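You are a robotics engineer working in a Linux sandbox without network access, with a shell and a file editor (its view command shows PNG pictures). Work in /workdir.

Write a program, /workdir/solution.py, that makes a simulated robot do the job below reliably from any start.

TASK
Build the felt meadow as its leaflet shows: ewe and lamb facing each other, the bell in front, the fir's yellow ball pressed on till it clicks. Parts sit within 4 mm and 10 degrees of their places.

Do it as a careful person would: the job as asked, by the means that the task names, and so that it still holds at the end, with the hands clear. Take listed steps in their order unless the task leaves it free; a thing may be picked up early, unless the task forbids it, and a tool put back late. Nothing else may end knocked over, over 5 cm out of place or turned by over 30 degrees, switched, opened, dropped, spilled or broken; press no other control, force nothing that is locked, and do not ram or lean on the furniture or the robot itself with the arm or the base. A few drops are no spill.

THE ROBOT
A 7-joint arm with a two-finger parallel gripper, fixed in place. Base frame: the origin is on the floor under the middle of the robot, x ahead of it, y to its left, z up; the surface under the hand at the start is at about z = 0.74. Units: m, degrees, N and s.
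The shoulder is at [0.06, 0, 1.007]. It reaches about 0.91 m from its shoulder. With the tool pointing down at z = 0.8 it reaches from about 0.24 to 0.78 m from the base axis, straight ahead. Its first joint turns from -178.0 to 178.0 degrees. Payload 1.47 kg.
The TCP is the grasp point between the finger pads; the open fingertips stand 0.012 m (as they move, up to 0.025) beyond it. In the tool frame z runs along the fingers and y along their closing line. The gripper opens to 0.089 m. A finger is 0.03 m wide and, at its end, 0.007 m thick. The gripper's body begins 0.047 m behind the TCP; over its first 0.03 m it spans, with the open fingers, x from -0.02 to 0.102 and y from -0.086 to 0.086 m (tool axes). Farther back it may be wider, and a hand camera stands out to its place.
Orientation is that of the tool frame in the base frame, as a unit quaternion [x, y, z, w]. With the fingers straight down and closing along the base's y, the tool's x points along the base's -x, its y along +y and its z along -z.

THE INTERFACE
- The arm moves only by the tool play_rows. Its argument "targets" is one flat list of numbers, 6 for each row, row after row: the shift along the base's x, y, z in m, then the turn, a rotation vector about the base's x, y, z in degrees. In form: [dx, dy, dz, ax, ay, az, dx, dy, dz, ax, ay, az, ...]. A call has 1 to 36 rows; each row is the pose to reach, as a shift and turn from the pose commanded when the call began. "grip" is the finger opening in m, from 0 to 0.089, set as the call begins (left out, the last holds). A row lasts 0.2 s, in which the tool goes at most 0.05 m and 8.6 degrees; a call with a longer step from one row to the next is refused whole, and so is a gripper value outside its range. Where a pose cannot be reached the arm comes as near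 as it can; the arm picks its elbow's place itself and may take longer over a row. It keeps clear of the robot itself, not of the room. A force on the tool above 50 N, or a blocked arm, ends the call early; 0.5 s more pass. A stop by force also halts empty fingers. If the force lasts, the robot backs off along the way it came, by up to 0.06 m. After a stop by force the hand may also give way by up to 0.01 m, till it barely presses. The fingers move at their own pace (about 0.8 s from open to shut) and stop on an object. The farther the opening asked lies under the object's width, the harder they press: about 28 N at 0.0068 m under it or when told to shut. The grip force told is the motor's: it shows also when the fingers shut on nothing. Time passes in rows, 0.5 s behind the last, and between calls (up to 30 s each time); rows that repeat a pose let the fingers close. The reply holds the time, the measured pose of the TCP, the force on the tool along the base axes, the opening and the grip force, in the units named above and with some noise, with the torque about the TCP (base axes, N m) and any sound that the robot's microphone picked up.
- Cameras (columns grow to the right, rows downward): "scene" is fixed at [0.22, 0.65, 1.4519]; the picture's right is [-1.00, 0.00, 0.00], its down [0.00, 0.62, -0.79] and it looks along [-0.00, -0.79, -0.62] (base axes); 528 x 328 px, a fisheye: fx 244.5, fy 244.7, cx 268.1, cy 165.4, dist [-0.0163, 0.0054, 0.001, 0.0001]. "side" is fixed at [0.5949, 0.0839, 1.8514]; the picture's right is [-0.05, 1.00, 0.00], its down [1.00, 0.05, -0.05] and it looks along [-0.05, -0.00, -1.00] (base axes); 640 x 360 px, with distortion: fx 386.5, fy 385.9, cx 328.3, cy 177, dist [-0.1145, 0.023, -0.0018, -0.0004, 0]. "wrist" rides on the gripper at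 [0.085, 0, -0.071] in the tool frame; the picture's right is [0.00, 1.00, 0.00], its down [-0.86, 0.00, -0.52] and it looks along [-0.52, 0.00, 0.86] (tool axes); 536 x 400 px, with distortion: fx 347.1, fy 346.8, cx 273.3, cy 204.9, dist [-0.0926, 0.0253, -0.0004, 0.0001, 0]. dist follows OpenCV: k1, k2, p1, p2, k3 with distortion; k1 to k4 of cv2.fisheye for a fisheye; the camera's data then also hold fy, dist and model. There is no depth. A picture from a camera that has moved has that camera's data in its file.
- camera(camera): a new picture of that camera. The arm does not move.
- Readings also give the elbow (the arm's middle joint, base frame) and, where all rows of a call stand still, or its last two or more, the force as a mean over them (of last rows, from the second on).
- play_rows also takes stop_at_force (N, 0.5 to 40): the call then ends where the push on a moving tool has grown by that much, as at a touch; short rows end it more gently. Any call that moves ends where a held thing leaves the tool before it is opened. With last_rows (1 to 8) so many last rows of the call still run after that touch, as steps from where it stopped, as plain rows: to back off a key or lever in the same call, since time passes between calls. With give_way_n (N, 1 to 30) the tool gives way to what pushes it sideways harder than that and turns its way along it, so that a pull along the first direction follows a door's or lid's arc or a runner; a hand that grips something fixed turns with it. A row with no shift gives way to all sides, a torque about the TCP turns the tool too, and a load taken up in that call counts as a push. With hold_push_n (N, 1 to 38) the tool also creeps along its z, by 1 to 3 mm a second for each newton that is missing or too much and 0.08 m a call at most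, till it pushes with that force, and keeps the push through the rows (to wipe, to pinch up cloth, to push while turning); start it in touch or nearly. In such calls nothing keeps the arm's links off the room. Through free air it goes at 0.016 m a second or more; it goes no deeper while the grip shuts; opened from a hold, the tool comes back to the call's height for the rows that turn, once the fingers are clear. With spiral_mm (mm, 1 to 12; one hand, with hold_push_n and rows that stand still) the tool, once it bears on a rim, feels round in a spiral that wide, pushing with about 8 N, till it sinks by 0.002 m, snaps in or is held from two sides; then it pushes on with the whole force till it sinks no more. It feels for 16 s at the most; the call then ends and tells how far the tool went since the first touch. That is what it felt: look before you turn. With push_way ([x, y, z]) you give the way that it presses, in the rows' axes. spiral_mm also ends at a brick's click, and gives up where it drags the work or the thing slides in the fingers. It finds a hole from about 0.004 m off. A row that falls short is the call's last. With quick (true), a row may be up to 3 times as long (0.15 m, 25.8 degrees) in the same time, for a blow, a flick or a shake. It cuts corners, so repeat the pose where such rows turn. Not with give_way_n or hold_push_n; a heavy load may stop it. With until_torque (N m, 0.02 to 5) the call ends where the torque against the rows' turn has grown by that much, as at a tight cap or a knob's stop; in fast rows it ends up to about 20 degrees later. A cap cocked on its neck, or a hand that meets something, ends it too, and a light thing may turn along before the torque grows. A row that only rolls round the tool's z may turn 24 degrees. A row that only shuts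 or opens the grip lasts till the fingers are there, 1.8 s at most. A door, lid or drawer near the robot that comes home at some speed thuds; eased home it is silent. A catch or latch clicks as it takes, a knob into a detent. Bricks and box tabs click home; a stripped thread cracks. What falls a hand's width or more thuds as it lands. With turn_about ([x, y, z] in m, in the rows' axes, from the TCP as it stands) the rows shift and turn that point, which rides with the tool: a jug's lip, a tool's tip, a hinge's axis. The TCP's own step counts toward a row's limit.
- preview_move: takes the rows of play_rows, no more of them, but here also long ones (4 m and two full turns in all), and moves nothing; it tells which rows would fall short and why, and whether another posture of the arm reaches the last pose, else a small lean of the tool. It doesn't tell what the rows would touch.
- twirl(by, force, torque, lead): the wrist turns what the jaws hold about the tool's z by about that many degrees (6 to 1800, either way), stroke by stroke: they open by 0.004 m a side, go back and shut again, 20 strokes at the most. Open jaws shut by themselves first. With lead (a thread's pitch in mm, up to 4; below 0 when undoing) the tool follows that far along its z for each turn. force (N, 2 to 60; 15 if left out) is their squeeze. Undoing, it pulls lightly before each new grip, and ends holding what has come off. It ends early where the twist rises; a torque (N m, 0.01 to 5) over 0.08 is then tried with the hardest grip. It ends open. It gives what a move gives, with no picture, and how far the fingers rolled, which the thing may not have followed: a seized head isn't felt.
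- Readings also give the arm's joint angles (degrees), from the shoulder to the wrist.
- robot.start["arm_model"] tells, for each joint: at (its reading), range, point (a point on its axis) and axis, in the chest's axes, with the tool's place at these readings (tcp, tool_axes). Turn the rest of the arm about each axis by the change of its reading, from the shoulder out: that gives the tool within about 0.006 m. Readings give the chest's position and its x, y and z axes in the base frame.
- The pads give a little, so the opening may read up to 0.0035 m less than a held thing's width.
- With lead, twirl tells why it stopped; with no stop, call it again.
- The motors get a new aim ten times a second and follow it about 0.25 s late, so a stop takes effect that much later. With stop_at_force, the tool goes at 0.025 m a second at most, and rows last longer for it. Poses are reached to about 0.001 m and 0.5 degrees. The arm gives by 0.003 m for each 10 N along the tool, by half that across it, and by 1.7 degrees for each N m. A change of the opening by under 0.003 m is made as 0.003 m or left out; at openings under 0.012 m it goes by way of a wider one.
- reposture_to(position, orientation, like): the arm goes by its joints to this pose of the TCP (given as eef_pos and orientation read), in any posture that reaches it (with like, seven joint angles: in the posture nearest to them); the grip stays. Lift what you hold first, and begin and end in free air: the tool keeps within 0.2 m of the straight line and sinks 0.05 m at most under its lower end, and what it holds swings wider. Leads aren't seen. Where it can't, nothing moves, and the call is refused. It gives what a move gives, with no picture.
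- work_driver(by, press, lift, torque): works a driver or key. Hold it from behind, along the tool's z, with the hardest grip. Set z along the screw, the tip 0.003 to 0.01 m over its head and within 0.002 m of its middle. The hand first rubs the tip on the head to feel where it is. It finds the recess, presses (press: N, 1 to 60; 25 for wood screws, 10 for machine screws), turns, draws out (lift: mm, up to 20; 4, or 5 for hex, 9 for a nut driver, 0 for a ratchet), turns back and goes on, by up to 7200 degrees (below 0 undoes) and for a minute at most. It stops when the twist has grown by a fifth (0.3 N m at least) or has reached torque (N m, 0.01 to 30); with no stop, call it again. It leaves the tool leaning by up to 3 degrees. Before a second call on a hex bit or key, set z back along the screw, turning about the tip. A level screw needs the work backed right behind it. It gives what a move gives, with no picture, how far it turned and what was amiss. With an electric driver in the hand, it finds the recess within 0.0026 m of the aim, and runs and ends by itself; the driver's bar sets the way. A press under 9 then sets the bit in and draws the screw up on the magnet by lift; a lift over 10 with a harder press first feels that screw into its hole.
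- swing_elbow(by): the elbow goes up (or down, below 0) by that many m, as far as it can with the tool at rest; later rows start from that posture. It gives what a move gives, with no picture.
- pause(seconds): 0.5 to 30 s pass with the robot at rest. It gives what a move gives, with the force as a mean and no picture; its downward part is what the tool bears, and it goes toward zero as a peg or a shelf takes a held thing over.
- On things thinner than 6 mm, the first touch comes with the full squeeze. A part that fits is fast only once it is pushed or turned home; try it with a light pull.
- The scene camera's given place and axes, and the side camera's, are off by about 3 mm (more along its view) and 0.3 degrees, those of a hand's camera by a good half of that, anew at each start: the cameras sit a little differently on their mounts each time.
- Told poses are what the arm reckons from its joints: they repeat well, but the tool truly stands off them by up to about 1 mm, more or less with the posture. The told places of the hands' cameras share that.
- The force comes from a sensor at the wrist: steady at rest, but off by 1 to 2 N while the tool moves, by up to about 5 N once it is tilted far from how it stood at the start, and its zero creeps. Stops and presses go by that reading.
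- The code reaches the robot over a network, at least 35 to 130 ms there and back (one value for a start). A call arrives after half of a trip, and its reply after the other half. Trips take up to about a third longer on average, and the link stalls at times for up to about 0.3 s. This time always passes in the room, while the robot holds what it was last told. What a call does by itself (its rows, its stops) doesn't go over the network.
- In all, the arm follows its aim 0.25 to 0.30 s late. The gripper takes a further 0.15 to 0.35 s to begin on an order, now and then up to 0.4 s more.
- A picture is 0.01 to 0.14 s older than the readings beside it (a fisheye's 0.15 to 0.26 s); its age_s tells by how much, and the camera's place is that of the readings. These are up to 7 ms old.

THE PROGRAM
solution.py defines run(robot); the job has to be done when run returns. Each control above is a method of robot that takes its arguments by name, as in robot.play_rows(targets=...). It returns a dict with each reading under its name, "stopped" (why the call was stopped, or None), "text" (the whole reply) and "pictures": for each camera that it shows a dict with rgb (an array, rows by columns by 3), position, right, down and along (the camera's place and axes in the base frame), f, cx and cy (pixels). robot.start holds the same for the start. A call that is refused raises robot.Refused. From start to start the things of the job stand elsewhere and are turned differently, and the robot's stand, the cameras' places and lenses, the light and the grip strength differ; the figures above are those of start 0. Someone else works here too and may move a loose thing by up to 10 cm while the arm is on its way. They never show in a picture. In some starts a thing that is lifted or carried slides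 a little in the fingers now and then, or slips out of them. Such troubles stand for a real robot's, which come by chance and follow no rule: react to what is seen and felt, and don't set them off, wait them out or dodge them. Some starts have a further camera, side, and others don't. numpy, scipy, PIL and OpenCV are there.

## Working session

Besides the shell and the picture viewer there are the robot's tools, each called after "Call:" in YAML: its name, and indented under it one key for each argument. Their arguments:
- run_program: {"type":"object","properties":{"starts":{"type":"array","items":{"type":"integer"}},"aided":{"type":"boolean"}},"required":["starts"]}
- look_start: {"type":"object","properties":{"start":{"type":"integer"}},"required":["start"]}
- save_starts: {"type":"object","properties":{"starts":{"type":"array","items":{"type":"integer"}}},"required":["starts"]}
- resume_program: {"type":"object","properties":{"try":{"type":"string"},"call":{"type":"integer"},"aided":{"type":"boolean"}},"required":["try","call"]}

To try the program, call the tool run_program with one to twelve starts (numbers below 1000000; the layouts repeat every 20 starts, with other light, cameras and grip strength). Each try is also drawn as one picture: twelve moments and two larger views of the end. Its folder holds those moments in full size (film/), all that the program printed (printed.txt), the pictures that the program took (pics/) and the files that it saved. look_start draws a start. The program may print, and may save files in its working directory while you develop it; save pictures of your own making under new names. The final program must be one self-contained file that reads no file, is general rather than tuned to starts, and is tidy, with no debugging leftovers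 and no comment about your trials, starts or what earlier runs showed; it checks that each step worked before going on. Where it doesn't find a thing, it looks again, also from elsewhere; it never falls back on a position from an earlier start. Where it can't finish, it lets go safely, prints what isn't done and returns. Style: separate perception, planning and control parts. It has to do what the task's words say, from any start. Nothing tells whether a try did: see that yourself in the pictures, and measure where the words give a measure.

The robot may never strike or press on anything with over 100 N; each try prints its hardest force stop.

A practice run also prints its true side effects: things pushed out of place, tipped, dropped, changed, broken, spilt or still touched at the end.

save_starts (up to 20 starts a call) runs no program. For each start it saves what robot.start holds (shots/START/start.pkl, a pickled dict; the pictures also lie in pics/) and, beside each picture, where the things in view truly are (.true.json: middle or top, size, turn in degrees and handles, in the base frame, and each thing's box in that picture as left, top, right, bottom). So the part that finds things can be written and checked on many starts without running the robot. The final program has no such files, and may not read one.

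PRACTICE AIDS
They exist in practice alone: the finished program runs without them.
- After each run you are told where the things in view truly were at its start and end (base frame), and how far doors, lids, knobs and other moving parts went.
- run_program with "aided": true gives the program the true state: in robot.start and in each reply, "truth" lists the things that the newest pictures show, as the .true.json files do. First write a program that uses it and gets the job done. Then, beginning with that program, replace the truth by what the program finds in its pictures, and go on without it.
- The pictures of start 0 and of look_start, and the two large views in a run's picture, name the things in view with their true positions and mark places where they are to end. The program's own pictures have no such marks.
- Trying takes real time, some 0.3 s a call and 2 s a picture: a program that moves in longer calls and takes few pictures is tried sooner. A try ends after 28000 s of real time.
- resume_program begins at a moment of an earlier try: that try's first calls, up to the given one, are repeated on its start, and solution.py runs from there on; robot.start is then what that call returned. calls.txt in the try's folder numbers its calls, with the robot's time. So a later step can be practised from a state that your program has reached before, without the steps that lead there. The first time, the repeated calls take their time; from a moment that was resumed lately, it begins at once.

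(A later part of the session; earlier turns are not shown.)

```bash
cd /workdir && cat src/20_vision.py
```

```text
# ---------------------------------------------------------------------------------------------
# Perception: the parts' shapes are fitted to pictures of the wrist camera.
# ---------------------------------------------------------------------------------------------

# Mean and spread of (log brightness, warmth, violet), measured from the board's own colour.
COLOURS = {
    "mat": ((-0.05, 0.00, 0.00), (0.35, 0.07, 0.035)),
    "grass": ((-0.07, 0.43, -0.65), (0.30, 0.08, 0.050)),
    "fir": ((-0.27, 0.02, -0.49), (0.26, 0.08, 0.085)),
    "wood": ((0.12, 0.66, -0.25), (0.36, 0.07, 0.022)),
    "beige": ((0.10, 0.48, -0.23), (0.30, 0.05, 0.018)),
    "brown": ((-0.38, 0.67, -0.15), (0.30, 0.09, 0.028)),
    "white": ((0.42, 0.19, -0.19), (0.26, 0.07, 0.022)),
    "dark": ((-0.65, 0.17, -0.18), (0.32, 0.07, 0.028)),
    "red": ((-0.25, 1.08, 0.33), (0.30, 0.16, 0.110)),
    "yellow": ((0.03, 1.12, -0.52), (0.30, 0.22, 0.075)),
    "cloth": ((-0.15, 1.10, -0.39), (0.42, 0.14, 0.045)),
    "shade": ((-1.35, 0.40, -0.35), (0.35, 0.40, 0.220)),
}
ODD_COLOUR = 0.15               # the likelihood of a colour that is none of these
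TO_TONES = np.float32([[1 / 3, 1, 0.5], [1 / 3, 0, -1], [1 / 3, -1, 0.5]])     # from log red, green and blue


def tones(rgb):
    return np.log(cv2.GaussianBlur(rgb.astype(np.float32), (0, 0), 0.6) + 10) @ TO_TONES


def washed_out(tone, cut, means, spreads):
    """How well a colour explains pixels in which glare has cut off these of the red, green and blue."""
    off = (tone - means) @ np.linalg.inv(TO_TONES)
    off = np.where(cut, off.max(1, keepdims=True), off) @ TO_TONES
    return (1 + ((off / spreads / (2, 2, 2.5)) ** 2).sum(1) / 6) ** -5


def board_tone(rgb):
    """The colour of the purple board in this picture, or None if little of it shows."""
    tone = tones(rgb)
    purple = (tone[..., 2] > 0.11) & (tone[..., 1] < 0.3) & (tone[..., 0] > 3.8)
    return np.median(tone[purple], axis=0) if purple.mean() > 0.04 else None


def evenly_lit(tone):
    """The tones without the patches of light and shade that show on the board and the grass."""
    small = tone[::4, ::4]
    board = (abs(small[..., 2]) < 0.06) & (abs(small[..., 1]) < 0.4)
    grass = (abs(small[..., 2] + 0.65) < 0.07) & (small[..., 1] > 0.3) & (small[..., 0] > -0.6)
    known = np.float32(board | grass)
    light = (small - grass[..., None] * np.float32(COLOURS["grass"][0])) * known[..., None] * np.float32([1, 1, 0])
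    wide = cv2.GaussianBlur(light, (0, 0), 20) / (cv2.GaussianBlur(known, (0, 0), 20)[..., None] + 0.02)
    local = (cv2.GaussianBlur(light, (0, 0), 6) + 0.05 * wide) / (cv2.GaussianBlur(known, (0, 0), 6)[..., None] + 0.05)
    return tone - cv2.resize(np.maximum(local, wide), tone.shape[1::-1])


@dataclass(eq=False)
class Thing:
    """A part at the pose where it was last seen."""
    part: Part
    pose: np.ndarray

    @property
    def middle(self):
        return carry(self.pose, self.part.middle)

    @property
    def tilt(self):
        return float(angle_between(self.pose[:3, 2], UP))


class View:
    """A picture with its camera. The mount is the camera's pose in the tool frame."""

    def __init__(self, picture, tool, opening, tone, mount):
        self.focal = np.array([picture["f"], picture["fy"]])
        self.centre = np.array([picture["cx"], picture["cy"]])
        self.distortion = np.array(picture["dist"], float)
        self.tones = tones(picture["rgb"]) - np.float32(tone)
        self.size = np.array(self.tones.shape[1::-1])
        even, cut = evenly_lit(self.tones), picture["rgb"] > 246
        layers, glare, likely = cv2.split(even), cut.any(2), {}
        for name, (means, spreads) in COLOURS.items():
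            misfit = 1 + sum(((layer - mean) / spread) ** 2 for layer, mean, spread in zip(layers, means, spreads)) / 6
            likely[name] = cv2.pow(misfit, -5) / float(np.prod(spreads))
        total = sum(likely.values()) + ODD_COLOUR
        self._chances = {name: (value / total * 255).astype(np.uint8) for name, value in likely.items()}
        for name, chances in self._chances.items():
            chances[glare] = 255 * washed_out(even[glare], cut[glare], *COLOURS[name])
        self._mixes, self.tool, self.opening, self.blank = {}, tool, opening, cut.all(2)
        self.remount(mount)
        self.clear = ~self.shadow([carry(tool, points) for points in fingers(opening)], 3)

    def remount(self, mount):
        self.pose = self.tool @ mount
        self.at = self.pose[:3, 3]

    def chance(self, colours):
        """For each pixel, the chance that it has one of these colours."""
        if colours not in self._mixes:
            share = np.minimum(sum(self._chances[name].astype(np.float32) for name in colours) / 255, 1)
            self._mixes[colours] = 2 * share / (1 + share)
        return self._mixes[colours]

    def flat(self, points):
        """The points on the camera's unit image plane, and their depths."""
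        local = (points - self.at) @ self.pose[:3, :3]
        depth = np.maximum(local[..., 2:], 5.0)
        return local[..., :2] / depth, depth

    def pixels(self, points):
        flat = self.flat(points)[0]
        x, y = flat[..., 0], flat[..., 1]
        k1, k2, p1, p2, k3 = self.distortion
        r2 = np.minimum(x * x + y * y, 1.5)
        bend = 1 + r2 * (k1 + r2 * (k2 + r2 * k3))
        return np.stack([x * bend + 2 * p1 * x * y + p2 * (r2 + 2 * x * x),
                         y * bend + p1 * (r2 + 2 * y * y) + 2 * p2 * x * y], -1) * self.focal + self.centre

    def on_level(self, pixels, z):
        """Where the rays through these pixels meet a level plane."""
        lens = np.array([[self.focal[0], 0, self.centre[0]], [0, self.focal[1], self.centre[1]], [0, 0, 1]])
        flat = cv2.undistortPoints(np.reshape(pixels, (-1, 1, 2)).astype(float), lens, self.distortion)[:, 0]
        rays = np.c_[flat, np.ones(len(flat))] @ self.pose[:3, :3].T
        return self.at + rays * ((z - self.at[2]) / np.minimum(rays[:, 2], -1e-3))[:, None]

    def shadow(self, shapes, margin):
        """The pixels that these convex point sets cover."""
        mask = np.zeros(self.size[::-1], np.uint8)
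        for points in shapes:
            outline = cv2.convexHull(np.clip(self.pixels(points), -5000, 5000).round().astype(np.int32))
            cv2.fillConvexPoly(mask, outline, 1)
        return cv2.dilate(mask, np.ones((2 * margin + 1,) * 2, np.uint8)) > 0

    def read(self, image, pixels):
        """An image's values at these pixels; zero outside it."""
        grid = pixels.reshape(len(pixels), -1, 2).astype(np.float32)
        values = cv2.remap(image, grid[..., 0], grid[..., 1], cv2.INTER_LINEAR)
        return values.reshape(pixels.shape[:-1] + image.shape[2:])

    def shows(self, points, margin=3):
        """Whether the points lie in the picture and not behind the fingers."""
        pixels = self.pixels(points)
        inside = ((pixels >= margin) & (pixels < self.size - margin)).all(-1)
        column, row = np.clip(pixels, 0, self.size - 1).astype(int).T
        return inside & self.clear[row, column]


def first_hits(eye, points, pieces, place, grown=0.0):
    """For each piece, how far beyond each point the line of sight enters it."""
    back = inverse(place)
    start, local = carry(back, eye), carry(back, points)
    distance = np.linalg.norm(local - start, axis=1)
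    return [piece.entry(start, unit(local - start), grown) - distance for piece in pieces]


def in_the_way(view, thing, others):
    """Those of the others that overlap a thing in this view."""
    def cone(of):
        way = of.middle - view.at
        return way, np.degrees(np.arcsin(min(1.0, of.part.radius / np.linalg.norm(way))))

    way, width = cone(thing)
    return [other for other in others if other is not thing
            and angle_between(way, cone(other)[0]) < width + cone(other)[1]]


def unhidden(view, points, others):
    seen = view.shows(points)
    for other in others:
        solids = [piece for piece in other.part.pieces if piece.faces is None]
        for beyond in first_hits(view.at, points, solids, other.pose, 0.6):
            seen &= beyond > -2.0
    return seen


def outline(view, thing, others):
    """The edges of a thing that this view should show: (piece, points, outward normals in the picture)."""
    pieces = thing.part.pieces
    for piece in pieces:
        corners = carry(thing.pose, piece.corners)
        turned_away = piece.faces is not None and (thing.pose[:3, :3] @ piece.faces) @ unit(view.at - corners[0]) < 0.3
        if turned_away or not piece.weight:
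            continue
        flat = view.flat(corners)[0] * view.focal
        ring = cv2.convexHull(flat.astype(np.float32), returnPoints=False)[:, 0]
        sides = flat[np.roll(ring, -1)] - flat[ring]
        lengths = np.linalg.norm(sides, axis=1) + 1e-9
        ends = np.cumsum(lengths)
        marks = np.arange(0.3, ends[-1], max(2.0, ends[-1] / 300))
        side = np.searchsorted(ends, marks)
        share = (1 - (ends[side] - marks) / lengths[side])[:, None]
        points = corners[ring[side]] * (1 - share) + corners[np.roll(ring, -1)[side]] * share
        normals = sides[side][:, ::-1] * (1, -1) / lengths[side, None]
        seen = unhidden(view, points, others)
        solids = [other for other in pieces if other is not piece and other.faces is None and other.weight]
        for other, beyond in zip(solids, first_hits(view.at, points, solids, thing.pose)):
            seen &= np.isinf(beyond) if other.colours[0] == piece.colours[0] else beyond > -1.0
        if seen.any():
            yield piece, points[seen], normals[seen]


def find_edges(view, chance, points, normals, reach):
    """Along each normal, the offset in pixels of the nearest fitting edge, and its strength."""
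    steps = np.arange(-reach - 3, reach + 3.1, 0.5)
    lines = view.pixels(points)[:, None] + normals[:, None] * steps[:, None]
    across = (normals[:, ::-1] * (1, -1))[:, None]
    tone = sum(view.read(view.tones, lines + k * across) for k in (-1, 0, 1)) * np.array([1.0, 2.1, 2.45]) / 3
    sums = np.cumsum(sum(view.read(chance, lines + k * across) for k in (-1, 0, 1)) / 3, axis=1)
    slope = np.linalg.norm(tone[:, 7:-5] - tone[:, 5:-7], axis=2)
    step = np.clip((sums[:, 5:-7] - sums[:, :-12] - sums[:, 11:-1] + sums[:, 6:-6]) / 5, 0, 1)
    steps = steps[6:-6]
    merit = slope * (0.12 + step) * np.exp(-(steps / reach) ** 2)
    rows, best = np.arange(len(points)), np.clip(merit.argmax(1), 1, len(steps) - 2)
    before, peak, after = (slope[rows, best + k] for k in (-1, 0, 1))
    nudge = 0.25 * np.clip((before - after) / np.minimum(before - 2 * peak + after, -1e-6), -2, 2)
    return steps[best] + nudge, np.minimum(peak / 0.12, 1) * (0.25 + step[rows, best])


def misfits(view, chance, points, normals, reach):
    """For points on an edge: how their pixels move with them, how far off the edge is seen, and their weights."""
    offsets, strengths = find_edges(view, chance, points, normals, reach)
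    flat, depth = view.flat(points)
    slopes = np.c_[normals, -(normals * flat).sum(1)] @ view.pose[:3, :3].T * view.focal[0] / depth
    return slopes, offsets, 0.6 * strengths / (1 + (offsets / max(0.8, reach / 2.5)) ** 2)


def levers(points, slopes, pivot):
    """How the misfits change with a shift (mm) and a turn (degrees) about the pivot."""
    return np.c_[slopes, np.radians(np.cross(points - pivot, slopes))]


def nudged(start, step, pivot):
    rot = Rotation.from_rotvec(step[3:6], degrees=True).as_matrix()
    return pose(pivot + step[:3] - rot @ pivot, rot) @ start


def refine(thing, views, others, spread, reaches=(6, 4, 2.5, 2), axes=np.eye(3), pivot=None):
    """The thing moved to fit the edges in the views. The spread tells how far it may be off along and
    about the axes, which pass through a point of the part."""
    pivot = thing.part.middle if pivot is None else pivot
    to_axes = np.kron(np.eye(2), axes.T) / np.array(spread, float)[:, None]
    fitted, moved = Thing(thing.part, thing.pose), np.zeros(6)
    near = [in_the_way(view, thing, others) for view in views]
    for reach in reaches:
        centre = carry(fitted.pose, pivot)
        normal, pull = np.zeros((7, 7)), np.zeros(7)
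        normal[:6, :6] = to_axes.T @ to_axes
        normal[6, 6] = 8.0      # blur makes all edges lie a little farther out or in
        pull[:6] = -normal[:6, :6] @ moved
        for view, blockers in zip(views, near):
            for piece, points, normals in outline(view, fitted, blockers):
                slopes, offsets, weights = misfits(view, view.chance(piece.colours), points, normals, reach)
                rows = np.c_[levers(points, slopes, centre), np.ones(len(points))]
                normal += piece.weight * rows.T @ (rows * weights[:, None])
                pull += piece.weight * rows.T @ (offsets * weights)
        step = np.linalg.solve(normal, pull)[:6]
        fitted.pose, moved = nudged(fitted.pose, step, centre), moved + step
    return fitted


@dataclass
class Match:
    seen: float                 # how much of the thing the best view shows
    fill: float                 # how well the colours agree there
    edge: float                 # how much of its outline lies on a fitting edge

    @property
    def score(self):
        return self.fill * self.edge

    @property
    def good(self):
        return self.seen > 0.15 and self.fill > 0.3 and self.edge > 0.4 and self.score > 0.25


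def match(thing, views, others):
    """How well the views agree with a thing at its pose."""
    part = thing.part
    points, normals = carry(thing.pose, part.dots), part.normals @ thing.pose[:3, :3].T
    seen, fills, edges = 0.0, np.zeros(2), np.zeros(2)
    for view in views:
        blockers = in_the_way(view, thing, others)
        facing = part.areas * np.clip((normals * unit(view.at - points)).sum(1) - 0.2, 0, 1)
        weights = facing * unhidden(view, points, blockers)
        if not weights.any():
            continue
        solids = [piece for piece in part.pieces if piece.faces is None]
        weights = weights * (np.min(first_hits(view.at, points, solids, thing.pose), axis=0) > -1.5)
        seen = max(seen, weights.sum() / facing.sum())
        pixels, weights = view.pixels(points), weights / np.linalg.norm(view.at - thing.middle) ** 2
        for shade, colours in enumerate(part.palette):
            mine = part.shades == shade
            fills += (view.read(view.chance(colours), pixels[mine]) * weights[mine]).sum(), weights[mine].sum()
        for piece, rim, outward in outline(view, thing, blockers):
            offsets, strengths = find_edges(view, view.chance(piece.colours), rim, outward, 3)
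            edges += piece.weight * np.array([(np.minimum(strengths / 0.6, 1) * np.exp(-(offsets / 1.8) ** 2)).sum(), len(rim)])
    return Match(seen, fills[0] / max(fills[1], 1e-12), edges[0] / max(edges[1], 1.0))


def rectangle(views, colour, z):
    """The pose and size of the rectangle round the largest patch of a colour, or None."""
< truncated lines 300-305 >
...         rows, columns = np.nonzero(labels[::2, ::2] == 1 + stats[1:, 4].argmax())
            points.append(view.on_level(2 * np.c_[columns, rows], z)[:, :2])
    if not points:
        return None
    (x, y), size, angle = cv2.minAreaRect(np.vstack(points).astype(np.float32))
    return pose((x, y, z), turn(UP, angle + (90 if size[1] > size[0] else 0))), sorted(size, reverse=True)


def flat_thing(part, views, z, earlier=None):
    """The board or the slab, lying at this height, if the views show its whole length and width.
    If it was seen earlier, it has not been turned end for end since."""
    top = part.pieces[0].corners
    found = rectangle(views, part.colours[0], z + top[:, 2].max())
    if found is None or np.abs(np.array(found[1]) - np.ptp(top, axis=0)[:2]).max() > 25:
        return None
    ways = [Thing(part, found[0] @ pose((0, 0, -top[:, 2].max()), turn(UP, yaw))) for yaw in (0, 180)]
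    ways = [refine(way, views, [], (8, 8, 0.01, 0.01, 0.01, 3), (8, 5, 3, 2)) for way in ways
            if earlier is None or way.pose[:3, 0] @ earlier.pose[:3, 0] >= 0]
    return max(ways, key=lambda way: match(way, views, []).score)


def calibrate(views):
    """The camera's mount, fitted to the outline of the open fingertips."""
    mount, moved = CAMERA, np.zeros(6)
    stiffness = np.diag(1 / np.array([2, 2, 3, 0.1, 0.1, 0.2]) ** 2)
    for reach in (12, 6, 3, 2):
        normal, pull = stiffness.copy(), -stiffness @ moved
        for view in views:
            view.remount(mount)
            chance = view.chance(("dark", "shade"))
            for side, ends in product((-1, 1), finger_edges(view.opening)):
                points = carry(view.tool, np.linspace(*ends, 12) * (1, side, 1))
                along = unit(np.diff(view.flat(points[[0, -1]])[0], axis=0)).repeat(len(points), 0)
                slopes, offsets, weights = misfits(view, chance, points, along[:, ::-1] * (side, -side), reach)
                rows = -levers(points, slopes, view.at) @ np.kron(np.eye(2), view.pose[:3, :3])
                normal += rows.T @ (rows * weights[:, None])
                pull += rows.T @ (offsets * weights)
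        step = np.linalg.solve(normal, pull)
        mount, moved = mount @ nudged(np.eye(4), step, np.zeros(3)), moved + step
    for view in views:
        view.remount(mount)
    return mount


def trust(view, others):
    """How much a pixel's colour tells: nothing on the fingers and on known things, and little beside the
    board, where bench and floor have colours like the parts'."""
    shapes = [carry(other.pose, piece.corners) for other in others if other.part not in (BOARD, SLAB)
              for piece in other.part.pieces if piece.faces is None]
    board = next(other for other in others if other.part is BOARD)
    tiles = [carry(board.pose, box((x, x + 90), (y, y + 85), (9,))) for x in range(-360, 360, 90) for y in range(-170, 170, 85)]
    on_board = view.shadow([tile for tile in tiles if np.abs(view.flat(tile)[0]).max() < 3], 0)
    return np.where(on_board, 1, 0.3).astype(np.float32) * (view.clear & ~view.shadow(shapes, 1))


def blobs(view, part, others, relief):
    """Places where this view shows a patch of about the part's colour and size, with their strengths."""
    girth = np.sqrt(part.areas.sum() / 4) * view.focal[0] / max(view.at[2] - MAT_TOP, 100)
    chance = view.chance(part.palette[np.bincount(part.shades, part.areas).argmax()]) * trust(view, others)
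    response = cv2.GaussianBlur(chance, (0, 0), girth / 3.5) - cv2.GaussianBlur(chance, (0, 0), girth / 1.2)
    rows, columns = np.nonzero((response > 0.08) & (response == ndimage.maximum_filter(response, int(girth) | 1)))
    if not len(rows):
        return []
    pixels = np.c_[columns, rows]
    rise = min(part.middle[2], part.radius / 2)
    points = view.on_level(pixels, MAT_TOP + rise)
    points = view.at + (points - view.at) * ((view.at[2] - relief.height(points) - rise)
                                             / (view.at[2] - points[:, 2]))[:, None]
    return [(point, strength) for point, strength in zip(points, response[rows, columns]) if relief.on_table(point)]


def stances(part, count):
    """Orientations for a part that may lie any way, with so many ways to tip; the upright ones come first."""
    index = np.arange(count)
    tips, sides = np.degrees(np.arccos(1 - 2 * index / (count - 1))), index * 137.5
    axes = np.c_[np.cos(np.radians(sides)), np.sin(np.radians(sides)), np.zeros(count)]
    tipped = Rotation.from_rotvec(axes * tips[:, None], degrees=True).as_matrix()
    return (tipped[:, None] @ turn(UP, np.arange(0, 360, 360 if part.round else 18))).reshape(-1, 3, 3)


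class Search:
    """Scores many poses of a part at once by the colours on which its surface would fall."""

    def __init__(self, part, views, others, relief):
        self.part, self.views, self.relief = part, views, relief
        self.votes = []
        for view in views:
            votes, weight = np.array([2 * view.chance(colours) - 1 for colours in part.palette]), trust(view, others)
            self.votes.append(np.pad(votes * np.where(votes > 0, weight, weight > 0), [(0, 0), (1, 1), (1, 1)]))

    def score(self, rots, middles):
        """The scores, and the middles raised or lowered so that the part rests on what is under it."""
        points = np.float32(self.part.dots - self.part.middle) @ np.float32(rots).transpose(0, 2, 1)
        middles = middles.copy()
        middles[:, 2] = (self.relief.height(points + np.float32(middles)[:, None]) - points[..., 2]).max(1)
        points += middles[:, None]
        total = 0
        for view, votes in zip(self.views, self.votes):
            facing = np.maximum(np.einsum("hd,hdk->hk", unit(view.at - middles), rots) @ self.part.normals.T, 0)
            column, row = np.moveaxis(np.clip(view.pixels(points) + 1.5, 0, view.size + 1).astype(int), -1, 0)
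            total = total + (facing * votes[self.part.shades, row, column]) @ self.part.areas
        return total, middles

    def climb(self, rot, middle, steepest):
        """The best pose near a given one that is tipped by no more than so much."""
        rng, best = np.random.default_rng(0), (-np.inf, rot, middle)
        for width in (1.0, 1.0, 0.7, 0.5, 0.35, 0.25, 0.15):
            rots = Rotation.from_rotvec(rng.normal(0, 14 * width, (50, 3)), degrees=True).as_matrix() @ best[1]
            rots[angle_between(rots[:, :, 2], UP) > steepest] = best[1]
            scores, middles = self.score(rots, best[2] + rng.normal(0, (2 + self.part.radius / 8) * width, (50, 3)))
            best = max(best, (scores.max(), rots[scores.argmax()], middles[scores.argmax()]), key=lambda b: b[0])
        return best

    def poses(self, near, count):
        """The best poses near a point: about upright, either way round, and a few that are turned otherwise."""
        part = self.part
        rots = stances(part, 90 if part.round else 40)
        scores, middles = self.score(rots, np.tile(near, (len(rots), 1)))
        likeness = lambda a, b: a[:, 2] @ b[:, 2] if part.round else (np.trace(a.T @ b) - 1) / 2
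        _, rot, middle = self.climb(rots[scores[:1 if part.round else 20].argmax()], near, 25)
        upright = [self.climb(turn(UP, yaw) @ rot, middle, 25) for yaw in ((0,) if part.round else (0, 180))]
        starts = []
        for index in np.argsort(-scores):
            if len(starts) < 2 * count and all(likeness(rots[index], rots[other]) < 0.8 for other in starts):
                starts.append(index)
        tipped = sorted((self.climb(rots[index], middles[index], 180) for index in starts), key=lambda b: -b[0])
        return [Thing(part, pose(middle - rot @ part.middle, rot)) for _, rot, middle in upright + tipped[:count]]


def turned_over(thing):
    return Thing(thing.part, thing.pose @ pose((0, 0, thing.part.height), turn([1.0, 0, 0], 180)))


def right_way_up(thing):
    return turned_over(thing) if thing.part.reversible and thing.tilt > 90 else thing


def stood_up(thing):
    """The thing turned upright about its middle, the shortest way."""
    axis = unit(np.cross(thing.pose[:3, 2], UP) + (1e-6, 0, 0))
    return Thing(thing.part, nudged(thing.pose, np.r_[0, 0, 0, axis * thing.tilt], thing.middle))


def hovering(thing, relief):
    """How far a thing is above what lies under it."""
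    points = carry(thing.pose, thing.part.dots)
    return (points[:, 2] - relief.height(points)).min()


def resting(thing, views, others, relief):
    """The fit of a thing as resting on what is under it; one that is all but upright stands upright."""
    tips = 0.05 if thing.tilt < 6 else 2
    thing = stood_up(thing) if thing.tilt < 6 else thing
    ray = thing.middle - views[-1].at
    thing = Thing(thing.part, shifted(thing.pose, ray * -hovering(thing, relief) / ray[2]))
    return refine(thing, views, others, (5, 5, 0.1, tips, tips, 0.01 if thing.part.round and tips < 1 else 5))


def settled(thing, rating, views, others, relief):
    """Pictures tell distance poorly, so a fit that rests on something is preferred to a slightly better one."""
    if abs(hovering(thing, relief)) < 8:
        rested = resting(thing, views, others, relief)
        rested_rating = match(rested, views, others)
        if rested_rating.score > 0.9 * rating.score:
            return rested, rested_rating
    return thing, rating


def rivals(thing):
    """Poses in which a part has much the same outline."""
    turns = [(180, 0, 0)] if thing.part.round else [(0, 0, 180), (180, 0, 0), (0, 180, 0), (90, 0, 0), (-90, 0, 0)]
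    return [Thing(thing.part, thing.pose @ nudged(np.eye(4), np.r_[0, 0, 0, by], thing.part.middle)) for by in turns]


def neighbours(thing):
    """Poses a little way off on every side."""
    steps = np.vstack([sign * np.diag([4, 4, 0, 13, 13, 0])[[0, 1, 3, 4]] for sign in (-1, 1)])
    return [Thing(thing.part, nudged(thing.pose, step, thing.middle)) for step in steps]


def dimples(view, ball):
    """How much darker each pixel of a ball is than smooth shading would make it."""
    hold, out = ball.part.holds[0], np.zeros(view.clear.shape, np.float32)
    centre = carry(ball.pose, hold.at)
    spots = (np.indices(view.size).T - view.pixels(centre)) / view.focal * np.linalg.norm(centre - view.at)
    inside = view.clear & (np.linalg.norm(spots, axis=2) < 0.44 * hold.width)
    if inside.sum() > 30:
        (x, y), light, weights = spots[inside].T, view.tones[inside, 0], np.ones(inside.sum())
        terms = np.c_[weights, x, y, x * x, x * y, y * y]
        for _ in range(4):
            out[inside] = terms @ np.linalg.lstsq(terms * weights[:, None], light * weights, rcond=None)[0] - light
            weights = 1 / np.hypot(1, out[inside] / 0.08)
    return out


def shows_hole(view, ball, poses, others):
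    """Whether the view would show the ball's hole in each of these poses."""
    facing = poses[:, :3, 2] @ unit(ball.middle - view.at) > 0.15
    return facing & unhidden(view, poses[:, :3, 3], in_the_way(view, ball, others))


def rolled(ball, views, others, darkest):
    """The ball turned so that its hole lies on a spot that is at least so dark; None if the views show none."""
    centre, bore = np.array(ball.part.holds[0].at), ball.part.pieces[1].radius
    turns = ball.pose @ pose(centre, stances(ball.part, 1200))
    poses = np.vstack([turns @ pose(UP * off - centre) for off in (-0.8, 0, 0.8)])
    rings = lathe([(0.4 * bore, 0)], steps=8) @ poses[:, :3, :3].transpose(0, 2, 1) + poses[:, None, :3, 3]
    darkness = sum(shows_hole(view, ball, poses, others) * view.read(dimples(view, ball), view.pixels(rings)).mean(1)
                   for view in views)
    return Thing(ball.part, poses[darkness.argmax()]) if darkness.max() > darkest else None


def locate_ball(part, views, near, others, relief, earlier):
    """A ball stands upright unless its hole shows, or it was seen to lie tipped and nothing tells otherwise.
    One that has rolled off its flat side lies higher, and then a faint spot will do for the hole."""
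    start = Search(part, views, others, relief).poses(near, 1)[0]
    ball = refine(stood_up(start), views, others, (5, 5, 2.5, 0.01, 0.01, 0.01), (6, 4, 3, 2.5, 2))
    stands = any(-2 < ball.pose[2, 3] - level < 0.8 for level in (TABLE_TOP, MAT_TOP, MAT_TOP + SLAB_HEIGHT))
    tipped = rolled(ball, views, others, 1.0 if stands else 0.6 if part is BALL else 0.24)
    for known in earlier if tipped is None else ():
        same = known.tilt > 45 and np.linalg.norm(known.middle - ball.middle) < 8
        if same and not (stands and any(shows_hole(view, known, known.pose[None], others)[0] for view in views)):
            tipped = Thing(part, shifted(known.pose, ball.middle - known.middle))
    if tipped:
        ball = refine(tipped, views, others, (2, 2, 2, 5, 5, 5), (3, 2.5, 2))
    return settled(ball, match(ball, views, others), views, others, relief)


def locate(part, views, near, others, relief, count=4, earlier=()):
    """The pose near a point that fits the views best, and its match; upright, unless they say otherwise."""
    if part in BALLS:
        return locate_ball(part, views, near, others, relief, earlier)

    def fit(start):
        thing = right_way_up(refine(start, views, others, (5, 5, 2.5, 12, 12, 12), (12, 9, 6, 4, 3, 2)))
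        return thing, match(thing, views, others)

    def merit(pair):
        return pair[1].score * (1.04 if pair[0].tilt < 10 else 1)

    fits = [fit(start) for start in Search(part, views, others, relief).poses(near, count) + list(earlier)]
    for alike, steepest in ((neighbours, 35), (rivals, 180), (neighbours, 180))[:count - 1]:
        if max(map(merit, fits)) < 0.7:
            fits += map(fit, alike(max(fits, key=lambda pair: merit(pair) * (pair[0].tilt < steepest))[0]))
    thing, rating = max(fits, key=merit)
    return settled(thing, rating, views, others, relief)


def find(part, views, others, relief, mistaken):
    """The best fit of a part anywhere in the views, or None. Places that have misled twice are left out."""
    spots = sorted((spot for view in views for spot in blobs(view, part, others, relief)), key=lambda spot: -spot[1])
    tried, best = [], None
    for point, _ in spots:
        if sum(np.linalg.norm((point - other)[:2]) < 15 for other in mistaken) > 1:
            continue
        if len(tried) < (6 if best else 16) and all(np.linalg.norm((point - other)[:2]) > 0.6 * part.radius for other in tried):
            tried.append(point)
            showing = sorted((view for view in views if view.shows(point[None])[0]),
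                             key=lambda view: np.linalg.norm(view.at - point))
            found = locate(part, showing[:2], point, others, relief, 3) if showing else None
            if found and found[1].good and (best is None or found[1].score > best[1].score):
                best = found
            if best and best[1].score > 0.7:
                break
    return best
```

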